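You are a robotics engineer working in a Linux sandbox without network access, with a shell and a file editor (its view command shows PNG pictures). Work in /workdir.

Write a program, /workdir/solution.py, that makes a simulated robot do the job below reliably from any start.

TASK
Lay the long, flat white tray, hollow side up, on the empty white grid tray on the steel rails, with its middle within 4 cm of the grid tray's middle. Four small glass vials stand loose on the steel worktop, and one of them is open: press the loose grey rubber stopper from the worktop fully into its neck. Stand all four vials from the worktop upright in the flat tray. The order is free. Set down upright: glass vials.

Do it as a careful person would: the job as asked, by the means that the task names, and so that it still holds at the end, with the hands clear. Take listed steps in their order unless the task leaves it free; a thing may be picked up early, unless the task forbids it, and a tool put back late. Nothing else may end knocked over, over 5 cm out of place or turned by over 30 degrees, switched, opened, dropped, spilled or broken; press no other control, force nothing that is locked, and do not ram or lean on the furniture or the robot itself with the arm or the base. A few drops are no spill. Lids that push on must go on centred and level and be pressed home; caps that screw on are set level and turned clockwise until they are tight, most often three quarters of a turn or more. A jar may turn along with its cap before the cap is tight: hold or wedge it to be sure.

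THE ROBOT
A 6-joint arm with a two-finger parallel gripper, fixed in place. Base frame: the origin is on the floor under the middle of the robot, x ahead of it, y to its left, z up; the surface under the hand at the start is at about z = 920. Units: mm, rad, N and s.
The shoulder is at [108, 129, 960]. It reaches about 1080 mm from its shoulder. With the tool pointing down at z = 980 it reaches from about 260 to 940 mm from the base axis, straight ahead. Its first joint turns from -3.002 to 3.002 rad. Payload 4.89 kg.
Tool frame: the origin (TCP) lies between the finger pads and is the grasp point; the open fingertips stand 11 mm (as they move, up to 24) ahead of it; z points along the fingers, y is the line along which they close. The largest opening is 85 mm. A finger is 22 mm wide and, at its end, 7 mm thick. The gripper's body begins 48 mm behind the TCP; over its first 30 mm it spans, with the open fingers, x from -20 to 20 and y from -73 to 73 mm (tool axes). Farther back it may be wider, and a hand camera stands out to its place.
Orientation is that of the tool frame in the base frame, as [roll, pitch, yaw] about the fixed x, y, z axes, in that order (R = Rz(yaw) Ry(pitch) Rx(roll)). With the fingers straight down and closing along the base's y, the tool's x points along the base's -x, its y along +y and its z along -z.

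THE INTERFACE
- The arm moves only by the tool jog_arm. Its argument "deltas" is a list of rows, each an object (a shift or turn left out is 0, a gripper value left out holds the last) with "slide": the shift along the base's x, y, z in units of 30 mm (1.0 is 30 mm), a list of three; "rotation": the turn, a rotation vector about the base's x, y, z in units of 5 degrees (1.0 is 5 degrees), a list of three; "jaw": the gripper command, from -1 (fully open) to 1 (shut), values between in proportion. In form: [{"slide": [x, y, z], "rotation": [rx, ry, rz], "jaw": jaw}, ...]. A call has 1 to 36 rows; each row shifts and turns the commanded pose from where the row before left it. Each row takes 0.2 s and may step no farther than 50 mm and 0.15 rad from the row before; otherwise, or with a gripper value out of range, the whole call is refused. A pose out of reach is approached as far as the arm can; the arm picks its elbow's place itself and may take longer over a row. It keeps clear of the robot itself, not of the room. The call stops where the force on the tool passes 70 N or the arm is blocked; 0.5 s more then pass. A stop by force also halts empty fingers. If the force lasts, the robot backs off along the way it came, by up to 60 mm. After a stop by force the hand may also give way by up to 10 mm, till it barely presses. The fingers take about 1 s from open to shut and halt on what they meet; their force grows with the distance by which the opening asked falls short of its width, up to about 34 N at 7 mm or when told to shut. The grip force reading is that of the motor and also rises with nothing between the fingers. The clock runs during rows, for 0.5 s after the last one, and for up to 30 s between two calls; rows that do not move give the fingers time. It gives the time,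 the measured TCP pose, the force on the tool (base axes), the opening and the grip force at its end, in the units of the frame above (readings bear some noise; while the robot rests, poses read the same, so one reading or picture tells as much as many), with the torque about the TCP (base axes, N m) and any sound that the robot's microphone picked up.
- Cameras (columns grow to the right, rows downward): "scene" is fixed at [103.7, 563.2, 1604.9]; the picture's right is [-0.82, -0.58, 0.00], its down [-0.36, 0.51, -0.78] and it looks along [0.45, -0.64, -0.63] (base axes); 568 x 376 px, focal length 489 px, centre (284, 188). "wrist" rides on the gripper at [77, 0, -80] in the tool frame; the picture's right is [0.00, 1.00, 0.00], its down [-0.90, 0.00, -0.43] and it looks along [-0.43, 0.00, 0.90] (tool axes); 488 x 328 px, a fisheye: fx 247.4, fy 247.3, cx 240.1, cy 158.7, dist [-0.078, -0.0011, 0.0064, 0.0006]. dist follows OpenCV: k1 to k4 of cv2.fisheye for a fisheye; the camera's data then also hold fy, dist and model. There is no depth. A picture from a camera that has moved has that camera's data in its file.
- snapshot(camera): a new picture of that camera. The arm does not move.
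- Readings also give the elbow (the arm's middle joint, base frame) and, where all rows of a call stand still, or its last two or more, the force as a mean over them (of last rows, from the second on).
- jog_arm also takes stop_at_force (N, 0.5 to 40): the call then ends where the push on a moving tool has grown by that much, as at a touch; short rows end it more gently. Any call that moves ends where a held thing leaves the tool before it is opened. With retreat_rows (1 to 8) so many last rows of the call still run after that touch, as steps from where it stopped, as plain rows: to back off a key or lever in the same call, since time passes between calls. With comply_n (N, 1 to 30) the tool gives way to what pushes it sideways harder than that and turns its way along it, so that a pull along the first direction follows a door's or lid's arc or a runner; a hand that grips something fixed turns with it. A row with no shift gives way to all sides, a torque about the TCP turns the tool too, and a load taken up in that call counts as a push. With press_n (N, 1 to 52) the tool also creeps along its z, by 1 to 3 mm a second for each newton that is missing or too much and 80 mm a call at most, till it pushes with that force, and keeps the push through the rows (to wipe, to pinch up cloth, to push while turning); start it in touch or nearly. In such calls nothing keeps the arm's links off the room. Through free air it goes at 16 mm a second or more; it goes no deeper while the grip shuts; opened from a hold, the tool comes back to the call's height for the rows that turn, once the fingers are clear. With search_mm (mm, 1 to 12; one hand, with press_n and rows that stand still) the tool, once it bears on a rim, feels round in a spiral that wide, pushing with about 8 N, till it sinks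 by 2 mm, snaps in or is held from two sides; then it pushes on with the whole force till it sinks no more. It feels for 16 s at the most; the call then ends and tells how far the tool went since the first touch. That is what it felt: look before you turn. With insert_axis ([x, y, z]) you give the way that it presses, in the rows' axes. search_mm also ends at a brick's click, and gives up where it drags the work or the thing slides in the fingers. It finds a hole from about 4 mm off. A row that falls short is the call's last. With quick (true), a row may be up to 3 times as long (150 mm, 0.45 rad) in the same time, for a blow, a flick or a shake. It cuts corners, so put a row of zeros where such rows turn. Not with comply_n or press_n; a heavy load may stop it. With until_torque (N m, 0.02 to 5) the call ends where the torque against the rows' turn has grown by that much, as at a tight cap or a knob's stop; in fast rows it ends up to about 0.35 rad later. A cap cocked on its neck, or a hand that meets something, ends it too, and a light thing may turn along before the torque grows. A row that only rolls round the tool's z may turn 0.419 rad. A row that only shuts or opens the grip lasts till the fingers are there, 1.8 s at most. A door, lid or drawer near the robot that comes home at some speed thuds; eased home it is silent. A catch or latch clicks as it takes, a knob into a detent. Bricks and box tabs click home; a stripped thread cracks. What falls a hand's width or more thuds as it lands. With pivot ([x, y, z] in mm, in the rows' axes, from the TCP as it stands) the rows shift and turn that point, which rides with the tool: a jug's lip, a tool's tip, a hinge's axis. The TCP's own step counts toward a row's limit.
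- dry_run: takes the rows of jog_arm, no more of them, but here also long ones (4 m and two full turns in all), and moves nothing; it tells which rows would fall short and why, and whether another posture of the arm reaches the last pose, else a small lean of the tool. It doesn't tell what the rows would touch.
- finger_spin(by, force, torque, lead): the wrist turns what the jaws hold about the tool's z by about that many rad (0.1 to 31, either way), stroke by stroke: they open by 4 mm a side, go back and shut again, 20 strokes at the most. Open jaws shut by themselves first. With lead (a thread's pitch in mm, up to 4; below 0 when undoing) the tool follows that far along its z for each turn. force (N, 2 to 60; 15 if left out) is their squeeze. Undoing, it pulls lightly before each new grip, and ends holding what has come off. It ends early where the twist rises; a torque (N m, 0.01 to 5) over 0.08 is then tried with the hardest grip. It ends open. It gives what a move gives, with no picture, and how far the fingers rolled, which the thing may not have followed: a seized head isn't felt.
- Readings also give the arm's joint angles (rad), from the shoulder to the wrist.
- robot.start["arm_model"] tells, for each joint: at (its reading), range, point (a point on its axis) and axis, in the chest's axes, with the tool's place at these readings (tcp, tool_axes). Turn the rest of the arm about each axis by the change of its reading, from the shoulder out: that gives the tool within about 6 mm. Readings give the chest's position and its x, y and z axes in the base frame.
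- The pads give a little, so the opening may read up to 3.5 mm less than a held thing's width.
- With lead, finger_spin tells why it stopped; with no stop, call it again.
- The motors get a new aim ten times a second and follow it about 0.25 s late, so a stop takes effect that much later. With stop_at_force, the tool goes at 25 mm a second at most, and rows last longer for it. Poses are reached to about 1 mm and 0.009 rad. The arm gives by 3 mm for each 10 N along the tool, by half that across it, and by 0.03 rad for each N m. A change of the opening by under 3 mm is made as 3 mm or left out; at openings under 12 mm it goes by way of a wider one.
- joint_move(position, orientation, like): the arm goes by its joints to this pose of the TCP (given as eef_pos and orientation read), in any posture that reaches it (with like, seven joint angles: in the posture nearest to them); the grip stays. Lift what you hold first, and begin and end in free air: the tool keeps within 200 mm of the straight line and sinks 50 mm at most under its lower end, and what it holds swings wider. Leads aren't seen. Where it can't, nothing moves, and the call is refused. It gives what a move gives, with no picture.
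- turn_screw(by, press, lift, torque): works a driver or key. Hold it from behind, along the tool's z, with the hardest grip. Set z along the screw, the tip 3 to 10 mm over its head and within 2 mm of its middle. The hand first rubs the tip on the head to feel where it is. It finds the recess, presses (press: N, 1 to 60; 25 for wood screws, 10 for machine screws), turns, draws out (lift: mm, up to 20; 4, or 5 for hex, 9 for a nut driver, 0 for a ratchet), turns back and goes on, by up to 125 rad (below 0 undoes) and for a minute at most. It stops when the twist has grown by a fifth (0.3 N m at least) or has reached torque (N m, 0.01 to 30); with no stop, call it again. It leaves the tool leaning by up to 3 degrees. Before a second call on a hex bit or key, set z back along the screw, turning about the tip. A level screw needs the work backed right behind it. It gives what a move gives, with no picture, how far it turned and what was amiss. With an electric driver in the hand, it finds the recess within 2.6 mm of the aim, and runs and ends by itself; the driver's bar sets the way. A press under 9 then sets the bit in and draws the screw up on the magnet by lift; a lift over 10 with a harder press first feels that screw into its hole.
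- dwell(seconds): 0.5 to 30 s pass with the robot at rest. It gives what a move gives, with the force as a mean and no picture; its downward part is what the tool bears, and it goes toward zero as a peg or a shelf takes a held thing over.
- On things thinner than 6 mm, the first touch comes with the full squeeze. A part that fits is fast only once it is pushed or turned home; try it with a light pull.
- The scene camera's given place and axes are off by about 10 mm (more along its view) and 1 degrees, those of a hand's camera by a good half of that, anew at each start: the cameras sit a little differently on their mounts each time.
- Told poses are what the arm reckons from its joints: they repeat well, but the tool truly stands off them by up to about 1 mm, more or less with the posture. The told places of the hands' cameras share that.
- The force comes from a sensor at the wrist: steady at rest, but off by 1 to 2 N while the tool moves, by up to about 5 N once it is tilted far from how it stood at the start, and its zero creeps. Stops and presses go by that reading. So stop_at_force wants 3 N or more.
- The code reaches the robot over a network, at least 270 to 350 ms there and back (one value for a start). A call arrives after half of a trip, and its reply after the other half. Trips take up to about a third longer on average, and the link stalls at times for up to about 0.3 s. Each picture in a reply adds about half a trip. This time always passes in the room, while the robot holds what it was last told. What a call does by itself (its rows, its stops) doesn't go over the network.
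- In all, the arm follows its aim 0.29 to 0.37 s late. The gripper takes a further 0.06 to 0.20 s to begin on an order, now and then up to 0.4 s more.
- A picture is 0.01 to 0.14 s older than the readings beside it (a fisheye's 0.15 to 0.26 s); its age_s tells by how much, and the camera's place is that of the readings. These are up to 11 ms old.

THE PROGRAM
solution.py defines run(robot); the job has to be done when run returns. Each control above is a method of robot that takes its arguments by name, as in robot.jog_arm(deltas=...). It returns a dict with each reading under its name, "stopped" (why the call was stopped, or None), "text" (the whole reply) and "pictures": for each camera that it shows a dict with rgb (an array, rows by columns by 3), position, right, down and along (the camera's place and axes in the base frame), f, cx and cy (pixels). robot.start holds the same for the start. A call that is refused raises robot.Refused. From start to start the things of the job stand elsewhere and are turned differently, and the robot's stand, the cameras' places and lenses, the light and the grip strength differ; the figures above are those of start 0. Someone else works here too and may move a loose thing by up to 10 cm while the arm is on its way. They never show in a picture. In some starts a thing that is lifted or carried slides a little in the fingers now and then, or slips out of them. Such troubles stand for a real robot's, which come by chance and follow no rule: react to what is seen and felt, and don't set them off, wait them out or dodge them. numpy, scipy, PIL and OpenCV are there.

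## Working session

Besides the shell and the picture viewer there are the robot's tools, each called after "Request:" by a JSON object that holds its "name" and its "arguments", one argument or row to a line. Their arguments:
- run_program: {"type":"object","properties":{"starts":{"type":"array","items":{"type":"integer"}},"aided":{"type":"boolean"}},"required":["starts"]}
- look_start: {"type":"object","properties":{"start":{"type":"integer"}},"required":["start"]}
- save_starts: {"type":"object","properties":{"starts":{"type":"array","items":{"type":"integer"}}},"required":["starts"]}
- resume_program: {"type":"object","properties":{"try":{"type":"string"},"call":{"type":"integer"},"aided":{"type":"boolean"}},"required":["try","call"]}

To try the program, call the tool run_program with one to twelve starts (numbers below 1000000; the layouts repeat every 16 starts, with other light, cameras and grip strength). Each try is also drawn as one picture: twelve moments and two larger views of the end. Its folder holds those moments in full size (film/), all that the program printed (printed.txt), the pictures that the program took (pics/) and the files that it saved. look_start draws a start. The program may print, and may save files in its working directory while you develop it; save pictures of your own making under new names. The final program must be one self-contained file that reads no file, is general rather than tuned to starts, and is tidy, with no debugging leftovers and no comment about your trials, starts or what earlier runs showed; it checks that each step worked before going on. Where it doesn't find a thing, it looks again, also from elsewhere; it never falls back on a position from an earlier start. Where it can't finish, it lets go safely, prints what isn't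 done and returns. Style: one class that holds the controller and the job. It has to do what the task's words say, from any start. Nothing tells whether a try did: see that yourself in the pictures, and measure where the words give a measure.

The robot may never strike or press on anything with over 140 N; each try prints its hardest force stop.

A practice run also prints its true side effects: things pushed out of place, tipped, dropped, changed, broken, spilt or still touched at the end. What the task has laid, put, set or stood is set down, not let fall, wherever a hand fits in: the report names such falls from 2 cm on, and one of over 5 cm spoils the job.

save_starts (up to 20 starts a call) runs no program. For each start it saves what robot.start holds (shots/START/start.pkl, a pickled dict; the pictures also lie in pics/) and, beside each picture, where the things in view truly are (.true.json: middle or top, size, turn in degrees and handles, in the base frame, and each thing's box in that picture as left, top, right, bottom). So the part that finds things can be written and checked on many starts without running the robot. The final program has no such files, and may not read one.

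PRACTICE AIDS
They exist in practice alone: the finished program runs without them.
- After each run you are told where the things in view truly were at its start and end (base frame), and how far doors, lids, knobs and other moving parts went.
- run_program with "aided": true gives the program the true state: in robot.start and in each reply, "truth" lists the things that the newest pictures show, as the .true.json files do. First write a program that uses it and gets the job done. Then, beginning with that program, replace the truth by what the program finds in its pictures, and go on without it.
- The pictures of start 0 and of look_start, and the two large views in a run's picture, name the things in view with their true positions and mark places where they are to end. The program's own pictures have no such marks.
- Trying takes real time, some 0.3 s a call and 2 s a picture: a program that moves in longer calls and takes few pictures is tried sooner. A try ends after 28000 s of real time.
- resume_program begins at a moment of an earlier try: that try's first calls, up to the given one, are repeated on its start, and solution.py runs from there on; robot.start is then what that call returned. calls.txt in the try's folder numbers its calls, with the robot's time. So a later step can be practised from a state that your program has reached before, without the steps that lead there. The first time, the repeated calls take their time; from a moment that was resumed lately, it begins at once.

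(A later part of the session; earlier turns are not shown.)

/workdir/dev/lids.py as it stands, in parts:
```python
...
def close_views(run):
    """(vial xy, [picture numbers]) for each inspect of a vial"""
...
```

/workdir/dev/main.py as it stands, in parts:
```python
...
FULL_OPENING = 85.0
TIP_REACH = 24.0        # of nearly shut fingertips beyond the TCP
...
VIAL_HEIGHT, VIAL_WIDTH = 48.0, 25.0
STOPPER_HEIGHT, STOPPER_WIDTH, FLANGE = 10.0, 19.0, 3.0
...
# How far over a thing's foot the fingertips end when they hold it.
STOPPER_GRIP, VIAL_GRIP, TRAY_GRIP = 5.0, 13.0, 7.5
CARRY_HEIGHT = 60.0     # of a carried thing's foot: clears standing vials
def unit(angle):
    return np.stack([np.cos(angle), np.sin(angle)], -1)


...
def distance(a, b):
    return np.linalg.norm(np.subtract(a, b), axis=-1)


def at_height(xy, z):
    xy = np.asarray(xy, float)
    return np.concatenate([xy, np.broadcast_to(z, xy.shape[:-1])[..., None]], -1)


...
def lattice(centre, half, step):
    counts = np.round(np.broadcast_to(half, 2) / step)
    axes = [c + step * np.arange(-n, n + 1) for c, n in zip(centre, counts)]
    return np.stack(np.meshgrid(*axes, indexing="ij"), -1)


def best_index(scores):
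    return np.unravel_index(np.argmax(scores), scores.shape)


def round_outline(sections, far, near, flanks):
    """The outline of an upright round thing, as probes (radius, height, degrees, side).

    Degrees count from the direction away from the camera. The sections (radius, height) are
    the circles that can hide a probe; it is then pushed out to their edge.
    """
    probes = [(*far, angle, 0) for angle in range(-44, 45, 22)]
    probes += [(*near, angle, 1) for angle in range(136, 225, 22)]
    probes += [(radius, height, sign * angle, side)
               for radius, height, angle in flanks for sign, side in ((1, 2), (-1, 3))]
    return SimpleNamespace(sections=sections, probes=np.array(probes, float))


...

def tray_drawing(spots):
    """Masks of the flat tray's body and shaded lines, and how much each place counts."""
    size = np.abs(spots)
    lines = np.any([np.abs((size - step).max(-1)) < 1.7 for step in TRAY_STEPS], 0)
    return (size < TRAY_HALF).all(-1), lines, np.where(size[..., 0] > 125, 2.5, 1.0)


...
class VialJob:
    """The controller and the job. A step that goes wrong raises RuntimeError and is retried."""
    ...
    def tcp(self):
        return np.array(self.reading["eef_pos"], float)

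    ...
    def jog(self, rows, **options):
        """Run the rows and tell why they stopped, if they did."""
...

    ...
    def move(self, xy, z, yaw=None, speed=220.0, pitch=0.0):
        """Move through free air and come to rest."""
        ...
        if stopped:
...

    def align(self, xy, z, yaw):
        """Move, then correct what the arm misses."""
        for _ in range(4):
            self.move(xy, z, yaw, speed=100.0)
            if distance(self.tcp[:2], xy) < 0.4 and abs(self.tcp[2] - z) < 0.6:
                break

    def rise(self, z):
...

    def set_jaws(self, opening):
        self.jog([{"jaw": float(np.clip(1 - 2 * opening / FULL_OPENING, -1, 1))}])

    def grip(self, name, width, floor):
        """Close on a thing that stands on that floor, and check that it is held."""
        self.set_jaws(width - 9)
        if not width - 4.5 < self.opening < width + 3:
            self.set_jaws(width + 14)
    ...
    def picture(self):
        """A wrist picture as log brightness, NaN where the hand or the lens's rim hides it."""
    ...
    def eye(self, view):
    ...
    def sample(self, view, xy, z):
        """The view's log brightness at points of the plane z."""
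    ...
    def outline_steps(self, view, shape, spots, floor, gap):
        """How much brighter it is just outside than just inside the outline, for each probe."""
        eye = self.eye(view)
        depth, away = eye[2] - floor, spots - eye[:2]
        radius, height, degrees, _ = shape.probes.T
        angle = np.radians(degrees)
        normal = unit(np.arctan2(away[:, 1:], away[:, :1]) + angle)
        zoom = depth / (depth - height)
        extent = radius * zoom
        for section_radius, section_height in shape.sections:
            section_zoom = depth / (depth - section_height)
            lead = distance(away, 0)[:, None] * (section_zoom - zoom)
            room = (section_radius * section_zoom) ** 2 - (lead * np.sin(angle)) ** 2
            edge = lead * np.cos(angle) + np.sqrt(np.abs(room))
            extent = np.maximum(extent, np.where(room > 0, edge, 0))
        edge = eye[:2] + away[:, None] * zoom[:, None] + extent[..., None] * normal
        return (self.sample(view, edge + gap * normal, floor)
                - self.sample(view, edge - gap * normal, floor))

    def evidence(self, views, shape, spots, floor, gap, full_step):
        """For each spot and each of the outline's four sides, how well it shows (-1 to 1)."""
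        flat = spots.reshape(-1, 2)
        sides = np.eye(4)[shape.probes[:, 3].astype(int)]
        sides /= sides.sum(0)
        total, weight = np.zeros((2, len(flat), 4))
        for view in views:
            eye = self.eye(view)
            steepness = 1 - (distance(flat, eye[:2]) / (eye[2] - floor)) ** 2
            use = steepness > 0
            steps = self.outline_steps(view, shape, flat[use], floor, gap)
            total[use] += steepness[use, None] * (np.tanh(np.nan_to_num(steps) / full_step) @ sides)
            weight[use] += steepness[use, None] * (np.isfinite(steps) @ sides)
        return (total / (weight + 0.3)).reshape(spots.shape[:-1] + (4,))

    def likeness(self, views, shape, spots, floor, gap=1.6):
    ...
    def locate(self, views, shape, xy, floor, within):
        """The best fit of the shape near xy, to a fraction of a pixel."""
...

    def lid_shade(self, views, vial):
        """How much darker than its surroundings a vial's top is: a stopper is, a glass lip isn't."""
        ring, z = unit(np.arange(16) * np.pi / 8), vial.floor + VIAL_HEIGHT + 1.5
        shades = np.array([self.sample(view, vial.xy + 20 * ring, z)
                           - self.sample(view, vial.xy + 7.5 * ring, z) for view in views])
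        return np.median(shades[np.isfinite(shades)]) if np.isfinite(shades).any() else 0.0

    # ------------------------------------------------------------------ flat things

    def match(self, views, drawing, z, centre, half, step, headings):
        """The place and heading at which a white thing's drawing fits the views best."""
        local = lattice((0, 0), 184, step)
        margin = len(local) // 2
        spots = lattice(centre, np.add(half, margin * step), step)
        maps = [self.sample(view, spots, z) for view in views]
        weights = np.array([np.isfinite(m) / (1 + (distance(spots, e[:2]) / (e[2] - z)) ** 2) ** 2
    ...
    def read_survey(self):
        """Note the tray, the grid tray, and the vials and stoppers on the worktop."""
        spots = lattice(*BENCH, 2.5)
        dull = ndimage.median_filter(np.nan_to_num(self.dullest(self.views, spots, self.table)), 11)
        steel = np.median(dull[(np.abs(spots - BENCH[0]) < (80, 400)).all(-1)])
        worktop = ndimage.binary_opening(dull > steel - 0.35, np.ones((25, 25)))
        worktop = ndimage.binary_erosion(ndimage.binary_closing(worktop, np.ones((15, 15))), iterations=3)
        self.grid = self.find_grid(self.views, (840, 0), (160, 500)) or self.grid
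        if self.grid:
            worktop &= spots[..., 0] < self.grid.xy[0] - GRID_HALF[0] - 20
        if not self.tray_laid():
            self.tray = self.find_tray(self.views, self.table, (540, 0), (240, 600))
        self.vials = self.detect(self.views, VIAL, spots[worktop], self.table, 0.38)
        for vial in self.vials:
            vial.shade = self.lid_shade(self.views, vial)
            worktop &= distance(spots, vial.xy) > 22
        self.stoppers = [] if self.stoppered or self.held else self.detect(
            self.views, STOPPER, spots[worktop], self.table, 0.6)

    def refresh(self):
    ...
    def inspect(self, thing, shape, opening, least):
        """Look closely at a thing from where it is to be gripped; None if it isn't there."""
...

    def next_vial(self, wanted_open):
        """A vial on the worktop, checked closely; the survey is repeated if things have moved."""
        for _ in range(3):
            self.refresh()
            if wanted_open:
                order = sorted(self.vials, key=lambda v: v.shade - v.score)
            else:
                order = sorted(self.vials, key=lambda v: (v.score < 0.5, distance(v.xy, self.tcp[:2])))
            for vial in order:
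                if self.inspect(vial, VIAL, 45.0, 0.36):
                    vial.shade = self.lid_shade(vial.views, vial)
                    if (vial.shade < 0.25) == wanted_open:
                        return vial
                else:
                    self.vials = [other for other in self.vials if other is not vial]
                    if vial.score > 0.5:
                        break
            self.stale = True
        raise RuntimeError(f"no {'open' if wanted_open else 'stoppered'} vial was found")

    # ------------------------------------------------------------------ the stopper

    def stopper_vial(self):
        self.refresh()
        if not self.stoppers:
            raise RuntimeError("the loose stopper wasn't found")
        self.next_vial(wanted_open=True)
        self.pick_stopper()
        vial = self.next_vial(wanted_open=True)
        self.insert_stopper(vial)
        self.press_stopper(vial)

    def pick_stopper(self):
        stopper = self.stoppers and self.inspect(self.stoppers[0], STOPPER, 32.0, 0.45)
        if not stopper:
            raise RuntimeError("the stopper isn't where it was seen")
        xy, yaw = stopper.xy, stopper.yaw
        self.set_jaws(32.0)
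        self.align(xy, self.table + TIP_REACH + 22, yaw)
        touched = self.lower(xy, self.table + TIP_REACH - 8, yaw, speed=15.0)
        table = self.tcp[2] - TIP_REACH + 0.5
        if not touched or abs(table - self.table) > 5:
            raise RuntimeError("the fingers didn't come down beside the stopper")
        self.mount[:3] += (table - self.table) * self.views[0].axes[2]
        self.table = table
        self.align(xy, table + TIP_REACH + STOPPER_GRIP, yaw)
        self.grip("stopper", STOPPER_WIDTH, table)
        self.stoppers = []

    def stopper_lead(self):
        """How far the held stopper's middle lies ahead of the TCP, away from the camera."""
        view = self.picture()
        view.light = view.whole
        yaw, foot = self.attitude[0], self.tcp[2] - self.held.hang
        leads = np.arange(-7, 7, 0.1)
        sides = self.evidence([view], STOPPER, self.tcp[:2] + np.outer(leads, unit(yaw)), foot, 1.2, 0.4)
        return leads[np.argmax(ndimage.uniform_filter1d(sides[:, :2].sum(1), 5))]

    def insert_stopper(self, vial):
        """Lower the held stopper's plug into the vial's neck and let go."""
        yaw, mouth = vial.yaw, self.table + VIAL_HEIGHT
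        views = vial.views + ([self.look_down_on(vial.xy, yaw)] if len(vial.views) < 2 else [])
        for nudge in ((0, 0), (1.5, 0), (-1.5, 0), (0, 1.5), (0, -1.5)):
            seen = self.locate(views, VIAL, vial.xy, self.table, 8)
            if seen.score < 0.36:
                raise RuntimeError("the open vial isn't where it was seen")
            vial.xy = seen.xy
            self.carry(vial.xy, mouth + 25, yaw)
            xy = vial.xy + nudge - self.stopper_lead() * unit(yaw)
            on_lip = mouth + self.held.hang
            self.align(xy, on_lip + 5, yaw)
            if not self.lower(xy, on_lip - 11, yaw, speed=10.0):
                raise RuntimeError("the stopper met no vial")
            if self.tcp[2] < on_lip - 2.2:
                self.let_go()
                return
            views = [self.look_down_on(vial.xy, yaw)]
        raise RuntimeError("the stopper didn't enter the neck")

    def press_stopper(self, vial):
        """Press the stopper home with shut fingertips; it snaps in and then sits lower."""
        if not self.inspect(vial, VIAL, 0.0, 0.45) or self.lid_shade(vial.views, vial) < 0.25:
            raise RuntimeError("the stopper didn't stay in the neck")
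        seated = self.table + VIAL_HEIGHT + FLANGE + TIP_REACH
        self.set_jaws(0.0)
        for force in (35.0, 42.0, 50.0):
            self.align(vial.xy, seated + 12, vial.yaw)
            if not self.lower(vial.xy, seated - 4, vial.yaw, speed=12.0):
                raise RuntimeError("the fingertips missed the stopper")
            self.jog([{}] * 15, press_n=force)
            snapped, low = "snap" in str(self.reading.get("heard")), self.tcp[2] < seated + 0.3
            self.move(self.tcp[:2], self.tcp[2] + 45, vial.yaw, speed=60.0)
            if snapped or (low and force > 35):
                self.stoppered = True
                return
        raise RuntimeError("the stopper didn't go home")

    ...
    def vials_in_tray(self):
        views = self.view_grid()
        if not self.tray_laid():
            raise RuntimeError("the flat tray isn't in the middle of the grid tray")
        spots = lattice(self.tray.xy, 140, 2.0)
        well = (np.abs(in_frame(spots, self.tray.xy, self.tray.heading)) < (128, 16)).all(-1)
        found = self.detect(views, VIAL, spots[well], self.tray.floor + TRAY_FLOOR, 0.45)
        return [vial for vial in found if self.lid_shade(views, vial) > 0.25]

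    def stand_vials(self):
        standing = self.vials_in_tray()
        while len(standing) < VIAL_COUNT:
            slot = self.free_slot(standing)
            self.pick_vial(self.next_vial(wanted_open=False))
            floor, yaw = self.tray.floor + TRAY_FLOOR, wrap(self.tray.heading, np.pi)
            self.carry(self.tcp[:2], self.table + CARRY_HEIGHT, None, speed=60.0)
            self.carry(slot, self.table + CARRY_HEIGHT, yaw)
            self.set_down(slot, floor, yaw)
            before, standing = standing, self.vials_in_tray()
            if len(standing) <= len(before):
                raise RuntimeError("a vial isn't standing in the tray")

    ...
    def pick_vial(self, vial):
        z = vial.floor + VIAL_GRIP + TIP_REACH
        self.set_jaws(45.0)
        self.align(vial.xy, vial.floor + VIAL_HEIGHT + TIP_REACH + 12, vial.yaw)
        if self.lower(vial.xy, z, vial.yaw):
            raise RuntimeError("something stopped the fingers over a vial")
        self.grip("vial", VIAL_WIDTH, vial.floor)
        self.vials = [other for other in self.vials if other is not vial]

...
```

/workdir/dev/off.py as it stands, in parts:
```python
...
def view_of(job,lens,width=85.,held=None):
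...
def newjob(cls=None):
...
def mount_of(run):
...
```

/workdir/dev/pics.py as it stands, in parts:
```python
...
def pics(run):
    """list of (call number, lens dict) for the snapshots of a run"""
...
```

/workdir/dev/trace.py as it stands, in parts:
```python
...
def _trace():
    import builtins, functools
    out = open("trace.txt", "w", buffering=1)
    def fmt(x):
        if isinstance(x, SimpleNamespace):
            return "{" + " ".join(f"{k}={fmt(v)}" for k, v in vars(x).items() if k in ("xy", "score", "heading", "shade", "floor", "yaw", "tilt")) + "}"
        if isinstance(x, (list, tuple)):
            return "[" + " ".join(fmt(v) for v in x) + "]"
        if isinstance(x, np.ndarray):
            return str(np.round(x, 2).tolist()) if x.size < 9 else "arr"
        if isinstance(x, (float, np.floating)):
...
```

View /tmp/m.png

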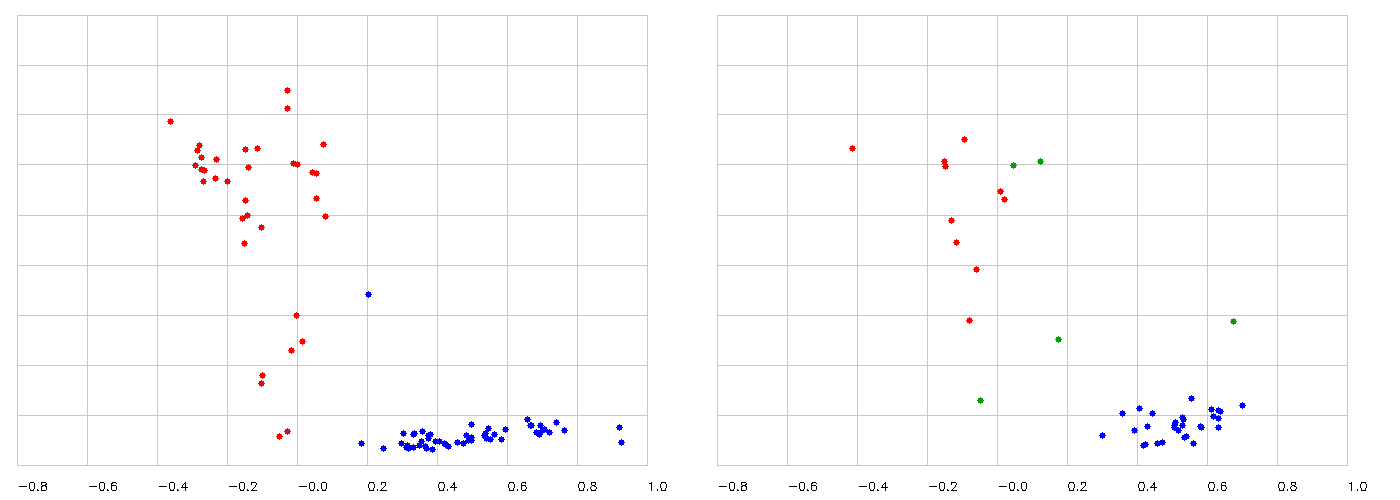

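```bash
cd /workdir && rm -f /tmp/m.png; python3 - <<'E'
s=open('dev/main.py').read()
def rep(a,b,n=1):
    global s
    assert s.count(a)>=1,a
    s=s.replace(a,b)
a=s.index('def round_outline'); b=s.index('def tray_drawing')
s=s[:a]+'''def round_outline(sections, far, near, flanks, mouth=None):
    """The outline of an upright round thing, as probes (radius, height, degrees, side).

    Degrees count from the direction away from the camera. The sections (radius, height) are
    the circles that can hide a probe; it is then pushed out to their edge. An open mouth may
    show in place of the far side.
    """
    probes = [(radius, height, sign * angle, side)
              for radius, height, angle in flanks for sign, side in ((1, 0), (-1, 1))]
    probes += [(*near, angle, 2) for angle in range(136, 225, 22)]
    probes += [(*far, angle, 3) for angle in range(-44, 45, 22)]
    probes += [(*mouth, angle, 4) for angle in range(0, 360, 45) if mouth]
    return SimpleNamespace(sections=sections, probes=np.array(probes, float))


STOPPER = round_outline([(9.4, 10), (9.4, 8.3), (4.5, 0)], far=(9.4, 10), near=(9.4, 8.3),
                        flanks=[(9.4, 9.2, angle) for angle in (68, 90, 112)])
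VIAL = round_outline([(12.4, 33), (9.7, 49)], far=(12.4, 33), near=(12, 1.5), mouth=(6.4, 48),
                     flanks=[(12.4, 33, 65), (12.4, 31, 88), (12.4, 22, 92), (12.4, 13, 92),
                             (12.4, 3, 98), (12.2, 2, 117)])


'''+s[b:]
rep("radius, height, degrees, _ = shape.probes.T","radius, height, degrees, side = shape.probes.T")
rep("np.where(room > 0, edge, 0))","np.where((room > 0) & (side < 4), edge, 0))")
rep('''        sides = np.eye(4)[shape.probes[:, 3].astype(int)]
        sides /= sides.sum(0)
        total, weight = np.zeros((2, len(flat), 4))
''','''        sides = np.equal.outer(shape.probes[:, 3], np.unique(shape.probes[:, 3]))
        sides = sides / sides.sum(0)
        total, weight = np.zeros((2, len(flat), sides.shape[1]))
''')
rep('''        return (total / (weight + 0.3)).reshape(spots.shape[:-1] + (4,))
''','''        shown = np.maximum.reduceat(total / (weight + 0.3), range(4), axis=1)
        return shown.reshape(spots.shape[:-1] + (4,))
''')
a=s.index('    def lid_shade'); b=s.index('    # ------------------------------------------------------------------ flat things')
s=s[:a]+'''    def is_stoppered(self, views, vial):
        """A stopper is evenly darker than its surroundings; an open neck has a bright lip."""
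        ring, z = unit(np.arange(16) * np.pi / 8), vial.floor + VIAL_HEIGHT + 2
        votes = 0.0
        for view in views:
            top = self.sample(view, vial.xy + np.multiply.outer((2, 5, 7), ring), z)
            around = self.sample(view, vial.xy + 20 * ring, z)
            if np.isfinite(top).all() and np.isfinite(around).any() and distance(self.eye(view)[:2], vial.xy) < 240:
                dark, bright = np.percentile(top, (10, 90))
                votes += (np.nanmedian(around) - bright) - (bright - dark) + 0.05
        return votes > 0

'''+s[b:]
rep("vial.shade = self.lid_shade(self.views, vial)","vial.stoppered = self.is_stoppered(self.views, vial)")
a=s.index('    def next_vial'); b=s.index('    # ------------------------------------------------------------------ the stopper')
s=s[:a]+'''    def next_vial(self, stoppered):
        """A vial on the worktop, checked closely; the survey is repeated if things have moved."""
        for _ in range(3):
            self.refresh()
            for vial in sorted(self.vials, key=lambda v: (v.stoppered != stoppered, v.score < 0.55,
                                                          distance(v.xy, self.tcp[:2]))):
                if self.inspect(vial, VIAL, 45.0, 0.4):
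                    vial.stoppered = self.is_stoppered(vial.views, vial)
                    if vial.stoppered == stoppered:
                        return vial
                else:
                    self.vials = [other for other in self.vials if other is not vial]
                    if vial.score > 0.55:
                        break
            self.stale = True
        raise RuntimeError(f"no {'stoppered' if stoppered else 'open'} vial was found")

    def hover(self, thing, shape, name, height, opening):
        """Bring the opened fingertips just over a thing, and see that it is still there."""
        self.set_jaws(opening)
        self.align(thing.xy, thing.floor + height + TIP_REACH + 12, thing.yaw)
        if self.locate([self.picture()], shape, thing.xy, thing.floor, 2).score < 0.3:
            raise RuntimeError(f"the {name} isn't where it was seen")

'''+s[b:]
rep("next_vial(wanted_open=True)","next_vial(stoppered=False)")
rep("next_vial(wanted_open=False)","next_vial(stoppered=True)")
rep("self.lid_shade(vial.views, vial) < 0.25","not self.is_stoppered(vial.views, vial)")
rep("self.lid_shade(views, vial) > 0.25","self.is_stoppered(views, vial)")
rep('''        self.set_jaws(32.0)
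        self.align(xy, self.table + TIP_REACH + 22, yaw)
''','''        self.hover(stopper, STOPPER, "stopper", STOPPER_HEIGHT, 34.0)
''')
rep('''        self.set_jaws(45.0)
        self.align(vial.xy, vial.floor + VIAL_HEIGHT + TIP_REACH + 12, vial.yaw)
''','''        self.hover(vial, VIAL, "vial", VIAL_HEIGHT, 45.0)
''')
rep("STOPPER_GRIP, VIAL_GRIP, TRAY_GRIP = 5.0, 13.0, 7.5","STOPPER_GRIP, VIAL_GRIP, TRAY_GRIP = 3.2, 13.0, 6.5")
rep('''    def set_jaws(self, opening):
        self.jog([{"jaw": float(np.clip(1 - 2 * opening / FULL_OPENING, -1, 1))}])

    def grip(self, name, width, floor):
        """Close on a thing that stands on that floor, and check that it is held."""
        self.set_jaws(width - 9)
''','''    def set_jaws(self, *openings):
        """Go through the openings, with a pause at each."""
        self.jog([{"jaw": float(np.clip(1 - 2 * opening / FULL_OPENING, -1, 1))}
                  for opening in np.repeat(openings, 2 if len(openings) > 1 else 1)])

    def grip(self, name, width, floor):
        """Close in small steps on a thing that stands on that floor, and check that it is held."""
        self.set_jaws(*np.arange(width + 6.5, 0.6 * width, -3.2))
''')
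rep('''        for _ in range(4):
            self.move(xy, z, yaw, speed=100.0)
            if distance(self.tcp[:2], xy) < 0.4 and abs(self.tcp[2] - z) < 0.6:
                break
''','''        goal = at_height(xy, z)
        self.move(xy, z, yaw, speed=100.0)
        for _ in range(6):
            if distance(self.tcp, goal) < 0.55:
                break
            halfway = (self.tcp + goal) / 2
            self.move(halfway[:2], halfway[2], yaw)
''')
a=s.index('    def stopper_lead'); b=s.index('    def insert_stopper')
s=s[:a]+'''    def stopper_offset(self):
        """Where the held stopper's middle lies from the TCP, by the edges that the fingers leave free."""
        view = self.picture()
        view.light = view.whole
        offsets = lattice((0, 0), 6, 0.15)
        sides = self.evidence([view], STOPPER, self.tcp[:2] + offsets, self.tcp[2] - self.held.hang, 1.2, 0.4)
        return offsets[best_index(ndimage.uniform_filter(sides[..., 2:].sum(-1), 5))]

'''+s[b:]
rep("self.stopper_lead() * unit(yaw)","self.stopper_offset()")
rep("on_lip - 2.2","on_lip - 1.6")
rep("if seen.score < 0.36:","if seen.score < 0.4:")
open('dev/main.py','w').write(s)
t=open('dev/trace.py').read()
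t=t.replace('stopper_lead','stopper_offset locate_').replace('"shade"','"stoppered"')
t+='''
_locate = VialJob.locate
def _loc(self, views, shape, xy, floor, within):
    r = _locate(self, views, shape, xy, floor, within)
    if within != 3:
        _OUT.write(f"    locate n{len(views)} w{within} d{np.round(r.xy - xy, 1).tolist()} s{r.score:.2f}\\n")
    return r
VialJob.locate = _loc
'''
t=t.replace('''    out = open("trace.txt", "w", buffering=1)''','''    global _OUT
    out = _OUT = open("trace.txt", "w", buffering=1)''')
open('dev/trace.py','w').write(t)
E
cat > dev/ev3.py <<'E'
from lids import *
np.set_printoptions(suppress=True,precision=2,linewidth=200)
for run in sorted(glob.glob('runs/00[78]_*')+['runs/010_start23']):
    m=mount_of(run)
    if m is None: continue
    job=newjob(); job.mount=m; P=pics(run); cv=close_views(run)
    ks=sorted(P)[:12] if '010' not in run else sorted(P)[7:19]
    job.views=[view_of(job,P[k]) for k in ks]; job.read_survey()
    print(run,[f"{v.score:.2f}{'S' if v.stoppered else 'o'}" for v in job.vials],[f"{v.score:.2f}" for v in job.stoppers],end=' | ')
    for xy,ks in cv[:7]:
        for k in ks:
            v=view_of(job,P[k]); r=job.locate([v],VIAL,xy,920.,5); print(f"{r.score:.2f}{'S' if job.is_stoppered([v],r) else 'o'+str(np.round(r.xy-xy,1))}",end=' ')
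    print()
E
python3 dev/ev3.py
```

```text
runs/007_start0 ['0.88S', '0.79o', '0.73S', '0.73S'] ['0.85'] | 0.68o[0.4 0.1] 0.68o[0.1 0. ] 0.74S 0.64S 0.63S 0.74S 0.74S 
runs/007_start3 ['0.85S', '0.82S', '0.79S', '0.79o'] ['0.86'] | 0.73o[-0.7 -1. ] 0.77S 0.74o[-0.5 -0.7] 0.77o[ 0.  -0.1] 0.75S 0.75S 0.75S 0.75S 0.74S 
runs/008_start17 ['0.89S', '0.74o', '0.72S', '0.67S'] ['0.86'] | 0.71o[-0.3  0.2] 0.74o[ 0.  -0.2] 0.75S 0.60S 0.75S 0.73S 0.75S 
runs/008_start18 ['0.88S', '0.85S', '0.77S', '0.74o', '0.50o'] ['0.86'] | 0.68o[ 0.1 -1.1] 0.68o[-0.1 -0.1] 0.69o[-0.3 -1. ] 0.66o[-0.2 -0.1] 0.73S 0.74S 0.74S 0.73S 0.73S 
runs/008_start20 ['0.88S', '0.88S', '0.77S', '0.74o', '0.38o'] ['0.87'] | 0.65o[-0.2 -0.1] 0.75o[0.1 0. ] 0.66o[-0.1 -0.5] 0.76o[0.1 0. ] 0.72S 0.73S 0.64S 0.74S 0.72S 
runs/008_start21 ['0.83S', '0.80S', '0.78o', '0.77S'] ['0.90'] | 0.71o[-1.  -0.7] 0.70o[0. 0.] 0.74S 0.74S 0.73S 0.74S 0.74S 0.73S 
runs/008_start22 ['0.85S', '0.84S', '0.73o', '0.73S'] ['0.87'] | 0.70o[-0.1 -1.1] 0.69o[-0.3 -0.3] 0.74S 0.69o[-0.3 -1.1] 0.67o[ 0.  -0.1] 0.74S 0.75S 0.75S 0.74S 
runs/008_start24 ['0.84S', '0.80S', '0.71S', '0.67o', '0.42o'] ['0.87'] | 0.73o[-0.1 -0.3] 0.64S 0.72o[-0.1 -0.4] 0.70S 0.75S 0.73o[ 0.  -0.1] 0.75S 
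runs/008_start25 ['0.90S', '0.82S', '0.79o', '0.69S', '0.46o', '0.40o'] ['0.85'] | 0.73o[ 0.7 -0.3] 0.72o[0.3 0. ] 0.75S 0.74S 0.69S 0.60S 0.75S 
runs/010_start23 ['0.88S', '0.79S', '0.73o', '0.63S'] ['0.90'] | 
```

```bash
cd /workdir && ls && wc -l dev/main.py && sed -n 1,420p dev/main.py
```

```text
dev
pics
runs
shots
solution.py
start0
765 dev/main.py
"""Stopper the open vial, lay the flat tray on the grid tray and stand the four vials in it.

Everything is found with the wrist camera, by matching the things' known outlines in several
views at once. Heights are felt by touch. Units: mm, rad, N.
"""
from itertools import combinations
from types import SimpleNamespace

import cv2
import numpy as np
from scipy import ndimage
from scipy.optimize import least_squares
from scipy.spatial.transform import Rotation

# The robot.
WORKTOP_Z = 920.0       # first guess, until the fingers have touched it
FULL_OPENING = 85.0
TIP_REACH = 24.0        # of nearly shut fingertips beyond the TCP
CAMERA_SETBACK = 77.0
ARM_REACH = 915.0       # from the base axis, fingers down, at working height
ROW_TIME = 0.2
FINGERS_DOWN = Rotation.from_euler("y", np.pi)

# Heights of the TCP over the worktop.
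SURVEY_HEIGHT = 235.0
LOOK_HEIGHT = 140.0

# The middle and half size of the area that is searched, and views over it (x, y, height, yaw in
# degrees) that show how the wrist camera sits on its mount.
BENCH = (540, 40), (260, 680)
TURNED_VIEWS = ((50, -150, 140, -45), (0, -150, 130, -90), (0, -150, 130, 90), (60, 0, 130, 0),
                (0, 150, 130, -90), (0, 150, 130, 90), (50, 150, 140, 45))

# The things.
VIAL_COUNT = 4
VIAL_HEIGHT, VIAL_WIDTH = 48.0, 25.0
STOPPER_HEIGHT, STOPPER_WIDTH, FLANGE = 10.0, 19.0, 3.0
TRAY_HALF = np.array([161.0, 47.0])
TRAY_HEIGHT, TRAY_FLOOR, TRAY_WALL, TRAY_WALL_MIDDLE = 18.0, 5.0, 22.0, 36.0
TRAY_STEPS = ((149.5, 36.0), (136.0, 25.0))     # half sizes of the two shaded steps inside
GRID_HALF, GRID_HEIGHT = np.array([116.0, 110.0]), 28.0
GRID_PITCH, GRID_HOLE_RADIUS = (36.6, 32.6), 14.0
SLOT_PITCH, SLOT_LIMIT = 38.0, 114.0

# How far over a thing's foot the fingertips end when they hold it.
STOPPER_GRIP, VIAL_GRIP, TRAY_GRIP = 3.2, 13.0, 6.5
CARRY_HEIGHT = 60.0     # of a carried thing's foot: clears standing vials


def unit(angle):
    return np.stack([np.cos(angle), np.sin(angle)], -1)


def wrap(angle, period=2 * np.pi):
    return (angle + period / 2) % period - period / 2


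def distance(a, b):
    return np.linalg.norm(np.subtract(a, b), axis=-1)


def at_height(xy, z):
    xy = np.asarray(xy, float)
    return np.concatenate([xy, np.broadcast_to(z, xy.shape[:-1])[..., None]], -1)


def in_frame(xy, origin, heading):
    """Points as (along, across) in a frame with that origin and heading."""
    return np.subtract(xy, origin) @ unit(np.array([heading, heading + np.pi / 2])).T


def lattice(centre, half, step):
    counts = np.round(np.broadcast_to(half, 2) / step)
    axes = [c + step * np.arange(-n, n + 1) for c, n in zip(centre, counts)]
    return np.stack(np.meshgrid(*axes, indexing="ij"), -1)


def best_index(scores):
    return np.unravel_index(np.argmax(scores), scores.shape)


def round_outline(sections, far, near, flanks, mouth=None):
    """The outline of an upright round thing, as probes (radius, height, degrees, side).

    Degrees count from the direction away from the camera. The sections (radius, height) are
    the circles that can hide a probe; it is then pushed out to their edge. An open mouth may
    show in place of the far side.
    """
    probes = [(radius, height, sign * angle, side)
              for radius, height, angle in flanks for sign, side in ((1, 0), (-1, 1))]
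    probes += [(*near, angle, 2) for angle in range(136, 225, 22)]
    probes += [(*far, angle, 3) for angle in range(-44, 45, 22)]
    probes += [(*mouth, angle, 4) for angle in range(0, 360, 45) if mouth]
    return SimpleNamespace(sections=sections, probes=np.array(probes, float))


STOPPER = round_outline([(9.4, 10), (9.4, 8.3), (4.5, 0)], far=(9.4, 10), near=(9.4, 8.3),
                        flanks=[(9.4, 9.2, angle) for angle in (68, 90, 112)])
VIAL = round_outline([(12.4, 33), (9.7, 49)], far=(12.4, 33), near=(12, 1.5), mouth=(6.4, 48),
                     flanks=[(12.4, 33, 65), (12.4, 31, 88), (12.4, 22, 92), (12.4, 13, 92),
                             (12.4, 3, 98), (12.2, 2, 117)])


def tray_drawing(spots):
    """Masks of the flat tray's body and shaded lines, and how much each place counts."""
    size = np.abs(spots)
    lines = np.any([np.abs((size - step).max(-1)) < 1.7 for step in TRAY_STEPS], 0)
    return (size < TRAY_HALF).all(-1), lines, np.where(size[..., 0] > 125, 2.5, 1.0)


def grid_drawing(spots):
    """Masks of the grid tray's body and its five by six holes, and how much each place counts."""
    size, pitch = np.abs(spots), np.array(GRID_PITCH)
    off_hole = (size + pitch * (0.5, 0)) % pitch - pitch / 2
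    holes = (distance(off_hole, 0) < GRID_HOLE_RADIUS) & (size < pitch * (2.5, 3)).all(-1)
    return (size < GRID_HALF).all(-1), holes, 1.0


def fine_detail(image, step):
    """What is left of a map (step mm a cell, NaN where unseen) without its broad shading."""
    seen, known = np.isfinite(image).astype(np.float32), np.nan_to_num(image)
    known_sum, seen_sum = (cv2.GaussianBlur(m, (0, 0), 4 / step) for m in (known, seen))
    return (known - known_sum / (seen_sum + 1e-6)) * seen


class VialJob:
    """The controller and the job. A step that goes wrong raises RuntimeError and is retried."""

    def __init__(self, robot):
        self.robot = robot
        self.reading = robot.start
        self.table = WORKTOP_Z
        self.mount = np.zeros(6)        # the wrist camera's true shift and turn on its mount
        self.held = None
        self.views, self.surveys, self.stale = [], 0, True
        self.vials, self.stoppers, self.tray, self.grid = [], [], None, None
        self.stoppered = False

    # ------------------------------------------------------------------ the arm

    @property
    def tcp(self):
        return np.array(self.reading["eef_pos"], float)

    @property
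    def attitude(self):
        """The tool's yaw, pitch and roll from fingers straight down."""
        tool = Rotation.from_euler("xyz", self.reading["orientation"])
        return (tool * FINGERS_DOWN.inv()).as_euler("ZYX")

    @property
    def opening(self):
        return self.reading["gripper_width"]

    def jog(self, rows, **options):
        """Run the rows and tell why they stopped, if they did."""
        self.reading = self.robot.jog_arm(deltas=rows, **options)
        if self.held and self.opening < self.held.width - 6:
            name, self.held = self.held.name, None
            raise RuntimeError(f"the {name} slipped out of the fingers")
        return self.reading["stopped"]

    def rows_to(self, xy, z, yaw, speed, pitch=0.0):
        """Rows along a straight line from the measured pose, eased at both ends."""
        shift, start = at_height(xy, z) - self.tcp, self.attitude
        turn = np.array([start[0] if yaw is None else yaw, pitch, 0.0]) - start
        count = max(distance(shift, 0) / (speed * ROW_TIME), distance(turn, 0) / 0.13)
        count = int(min(np.ceil(count) + 2 * (count > 1), 35)) or 1
        shares = np.minimum(np.minimum(np.arange(count), np.arange(count)[::-1]) + 1, 3.0)
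        shares /= shares.sum()
        path = Rotation.from_euler("ZYX", start + np.outer(np.cumsum(np.r_[0, shares]), turn))
        turns = (path[1:] * path[:-1].inv()).as_rotvec(degrees=True)
        return [{"slide": (shift * share / 30).tolist(), "rotation": (step / 5).tolist()}
                for share, step in zip(shares, turns)]

    def move(self, xy, z, yaw=None, speed=220.0, pitch=0.0):
        """Move through free air and come to rest."""
        stopped = self.jog(self.rows_to(xy, z, yaw, speed, pitch) + [{}])
        if stopped:
            raise RuntimeError(f"a move ended early ({stopped})")

    def align(self, xy, z, yaw):
        """Move, then correct what the arm misses."""
        goal = at_height(xy, z)
        self.move(xy, z, yaw, speed=100.0)
        for _ in range(6):
            if distance(self.tcp, goal) < 0.55:
                break
            halfway = (self.tcp + goal) / 2
            self.move(halfway[:2], halfway[2], yaw)

    def rise(self, z):
        if self.tcp[2] < z - 3:
            self.move(self.tcp[:2], z, speed=80.0)

    def travel(self, xy, z, yaw):
        """Go to a place over the things, rising first."""
        self.rise(min(z, self.table + LOOK_HEIGHT) - 10)
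        self.move(xy, z, yaw)

    def lower(self, xy, z, yaw, speed=22.0):
        """Go down toward z, and tell whether something stopped the hand on the way."""
        for _ in range(4):
            before = self.tcp[2]
            if not self.jog(self.rows_to(xy, z, yaw, speed), stop_at_force=4.0):
                return False
            if before - self.tcp[2] < 1.0:
                break
        return True

    def set_jaws(self, *openings):
        """Go through the openings, with a pause at each."""
        self.jog([{"jaw": float(np.clip(1 - 2 * opening / FULL_OPENING, -1, 1))}
                  for opening in np.repeat(openings, 2 if len(openings) > 1 else 1)])

    def grip(self, name, width, floor):
        """Close in small steps on a thing that stands on that floor, and check that it is held."""
        self.set_jaws(*np.arange(width + 6.5, 0.6 * width, -3.2))
        if not width - 4.5 < self.opening < width + 3:
            self.set_jaws(width + 14)
            raise RuntimeError(f"the fingers missed the {name}")
        self.held = SimpleNamespace(name=name, width=width, source=self.tcp[:2],
                                    yaw=self.attitude[0], hang=self.tcp[2] - floor)

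    def carry(self, xy, foot, yaw, speed=150.0):
        """Move the held thing, with its foot at that height."""
        self.move(xy, foot + self.held.hang, yaw, speed)

    def set_down(self, xy, floor, yaw):
        """Lower the held thing until it bears on the floor, let go and rise."""
        z = floor + self.held.hang
        if not self.lower(xy, z - 6, yaw, speed=15.0):
            raise RuntimeError(f"nothing bore the {self.held.name}")
        if self.tcp[2] > z + 15:
            raise RuntimeError(f"something is in the way under the {self.held.name}")
        self.let_go()

    def let_go(self):
        width, self.held = self.held.width, None
        self.set_jaws(width + 16)
        self.rise(self.tcp[2] + 60)

    def free_yaw(self, xy, opening):
        """A yaw for gripping at xy that keeps the fingers off the neighbours.

        Toward the worktop's ends the hand turns its narrow side to the equipment there.
        """
        liked = np.clip(2 * np.arctan2(xy[1], xy[0]), -np.pi / 2, np.pi / 2)
        yaws = np.radians(np.arange(-90, 91, 10))
        return min(yaws, key=lambda yaw: 4 * abs(yaw - liked)
                   - min(self.clearance(xy, yaw, opening), 18.0))

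    def clearance(self, xy, yaw, opening, mind_tray=True):
        """The room between the lowered fingers and the nearest other thing."""
        others = [thing.xy for thing in self.vials + self.stoppers if distance(thing.xy, xy) > 15]
        gaps = np.abs(in_frame(np.reshape(others, (-1, 2)), xy, yaw)) - (12, opening / 2 + 18)
        room = np.min(distance(np.maximum(gaps, 0), 0) - VIAL_WIDTH / 2, initial=np.inf)
        if mind_tray and self.tray:
            tips = xy + np.outer((-1, 1), unit(yaw + np.pi / 2)) * (opening / 2 + 4)
            gaps = np.abs(in_frame(tips, self.tray.xy, self.tray.heading)) - TRAY_HALF
            room = min(room, gaps.max(-1).min() - 8)
        return room

    # ------------------------------------------------------------------ the camera

    def picture(self):
        """A wrist picture as log brightness, NaN where the hand or the lens's rim hides it."""
        lens = self.robot.snapshot(camera="wrist")["pictures"]["wrist"]
        grey = cv2.cvtColor(lens["rgb"], cv2.COLOR_RGB2GRAY).astype(np.float32)
        rows, columns = np.indices(grey.shape)
        aside, below = np.abs(columns - lens["cx"]), rows - lens["cy"]
        past_hand = (below < 28) | (aside > 125 + 1.3 * (below - 32))
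        if not self.held:
            past_hand |= (aside < 0.7 * self.opening) & (below < 135)
        seen = past_hand & (np.hypot(aside, below) < 242)
        axes = np.array([lens["right"], lens["down"], lens["along"]]).T
        whole = np.log(grey + 15)
        return SimpleNamespace(lens=lens, whole=whole, light=np.where(seen, whole, np.nan),
                               axes=Rotation.from_matrix(axes).as_matrix())

    def look(self, xy, height, yaw):
        """A picture with the TCP over xy, or as near to it as the arm reaches."""
        if not self.held and self.opening < FULL_OPENING - 5:
            self.rise(self.table + 115)
            self.set_jaws(FULL_OPENING)
        reach = ARM_REACH - 0.45 * max(height - 90, 0)
        self.travel(np.multiply(xy, min(1, reach / distance(xy, 0))), self.table + height, yaw)
        return self.picture()

    def eye(self, view):
        return view.lens["position"] + view.axes @ self.mount[:3]

    def gaze(self, view):
        return view.axes @ Rotation.from_rotvec(self.mount[3:]).as_matrix()

    def project(self, view, points):
        """Pixels of base-frame points in the fisheye."""
        lens, ray = view.lens, (points - self.eye(view)) @ self.gaze(view)
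        off_axis = np.hypot(ray[..., 0], ray[..., 1]) + 1e-6
        angle = np.arctan2(off_axis, ray[..., 2])
        scale = angle * np.polyval([*lens["dist"][::-1], 1.0], angle ** 2) / off_axis
        return ray[..., :2] * scale[..., None] * (lens["f"], lens["fy"]) + (lens["cx"], lens["cy"])

    def sample(self, view, xy, z):
        """The view's log brightness at points of the plane z."""
        pixels = self.project(view, at_height(xy, z))
        return ndimage.map_coordinates(view.light, [pixels[..., 1], pixels[..., 0]],
                                       order=1, cval=np.nan)

    def dullest(self, views, xy, z):
        """The least brightness over the views: steel loses its glare, white stays white."""
        return np.fmin.reduce([self.sample(view, xy, z) for view in views])

    def tie_marks(self, views):
        """For pairs of views, the rays in both to the same marks in the worktop's steel."""
        step, window = 2.0, 25
        spots = lattice(*BENCH, step)
        maps = [np.where(distance(spots, eye[:2]) < 1.3 * (eye[2] - self.table),
                         self.sample(view, spots, self.table), np.nan)
                for view, eye in zip(views, map(self.eye, views))]
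        grain = [np.uint8(128 + 127 * np.tanh(fine_detail(m, step) / 0.04)) for m in maps]

        def follow(cells, a, b):
            return cv2.calcOpticalFlowPyrLK(grain[a], grain[b], cells, None,
                                            winSize=(window, window), maxLevel=1)[0]

        def rays(view, cells):
            points = at_height(spots[0, 0] + step * cells[:, 0, ::-1], self.table)
            return view, (points - self.eye(view)) @ self.gaze(view)

        for a, b in combinations(range(len(views)), 2):
            shared = cv2.erode(np.uint8(np.isfinite(maps[a] + maps[b])), np.ones((window, window)))
            cells = cv2.goodFeaturesToTrack(grain[a], 60, 0.02, window / 2, mask=shared, blockSize=window)
            if cells is not None:
                moved = follow(cells, a, b)
                sure = distance(follow(moved, b, a), cells)[:, 0] < 0.2
                yield rays(views[a], cells[sure]), rays(views[b], moved[sure])

    def calibrate(self, views):
        """Find how the camera sits on its mount, so that the worktop's marks agree in all views."""
        def landing(view, rays):
            eye, rays = self.eye(view), rays @ self.gaze(view).T
            return eye[:2] + rays[:, :2] * (self.table - eye[2]) / rays[:, 2:]

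        def misses():
            return np.concatenate([landing(*first) - landing(*second) for first, second in ties])

        def errors(mount, weights):
            self.mount = mount
            return np.r_[(misses() * weights[:, None]).ravel(), mount[:3] * 0.1, mount[3:] * 40]

        for tolerances in ((8, 4, 2), (3, 2, 1), (1, 1, 1), (0.6, 0.6, 0.6)):
            ties = list(self.tie_marks(views))
            for tolerance in tolerances:
                weights = 1 / (1 + (distance(misses(), 0) / tolerance) ** 2)
                self.mount = least_squares(errors, self.mount, args=(weights,), x_scale="jac", max_nfev=3).x

    # ------------------------------------------------------------------ round things

    def outline_steps(self, view, shape, spots, floor, gap):
        """How much brighter it is just outside than just inside the outline, for each probe."""
        eye = self.eye(view)
        depth, away = eye[2] - floor, spots - eye[:2]
        radius, height, degrees, side = shape.probes.T
        angle = np.radians(degrees)
        normal = unit(np.arctan2(away[:, 1:], away[:, :1]) + angle)
        zoom = depth / (depth - height)
        extent = radius * zoom
        for section_radius, section_height in shape.sections:
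            section_zoom = depth / (depth - section_height)
            lead = distance(away, 0)[:, None] * (section_zoom - zoom)
            room = (section_radius * section_zoom) ** 2 - (lead * np.sin(angle)) ** 2
            edge = lead * np.cos(angle) + np.sqrt(np.abs(room))
            extent = np.maximum(extent, np.where((room > 0) & (side < 4), edge, 0))
        edge = eye[:2] + away[:, None] * zoom[:, None] + extent[..., None] * normal
        return (self.sample(view, edge + gap * normal, floor)
                - self.sample(view, edge - gap * normal, floor))

    def evidence(self, views, shape, spots, floor, gap, full_step):
        """For each spot and each of the outline's four sides, how well it shows (-1 to 1)."""
        flat = spots.reshape(-1, 2)
        sides = np.equal.outer(shape.probes[:, 3], np.unique(shape.probes[:, 3]))
        sides = sides / sides.sum(0)
        total, weight = np.zeros((2, len(flat), sides.shape[1]))
        for view in views:
            eye = self.eye(view)
            steepness = 1 - (distance(flat, eye[:2]) / (eye[2] - floor)) ** 2
            use = steepness > 0
            steps = self.outline_steps(view, shape, flat[use], floor, gap)
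            total[use] += steepness[use, None] * (np.tanh(np.nan_to_num(steps) / full_step) @ sides)
            weight[use] += steepness[use, None] * (np.isfinite(steps) @ sides)
        shown = np.maximum.reduceat(total / (weight + 0.3), range(4), axis=1)
        return shown.reshape(spots.shape[:-1] + (4,))

    def likeness(self, views, shape, spots, floor, gap=1.6):
        """How much the views show the shape at the spots; the weaker sides count most."""
        sides = self.evidence(views, shape, spots, floor, gap, 0.12)
        return np.sort(sides, -1) @ (0.25, 0.45, 0.2, 0.1)

    def locate(self, views, shape, xy, floor, within):
        """The best fit of the shape near xy, to a fraction of a pixel."""
        spots = lattice(xy, within, 1.0)
        scores = self.likeness(views, shape, spots, floor)
        xy = spots[best_index(scores)]
        for half, step in ((1.8, 0.6), (0.6, 0.15)):
            spots = lattice(xy, half, step)
            fits = self.evidence(views, shape, spots, floor, 1.2, 0.25).mean(-1)
            xy = spots[best_index(ndimage.uniform_filter(fits, 3, mode="nearest"))]
        return SimpleNamespace(xy=xy, floor=floor, score=scores.max())

    def detect(self, views, shape, spots, floor, least):
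        """The places among the spots where the shape shows, best first."""
        scores, found = self.likeness(views, shape, spots, floor, gap=1.8), []
        while len(found) < 10 and scores.max(initial=0) > 0.6 * least:
            found.append(self.locate(views, shape, spots[np.argmax(scores)], floor, 3))
            scores[distance(spots, found[-1].xy) < 20] = 0
        return sorted((f for f in found if f.score > least), key=lambda f: -f.score)

    def is_stoppered(self, views, vial):
        """A stopper is evenly darker than its surroundings; an open neck has a bright lip."""
```

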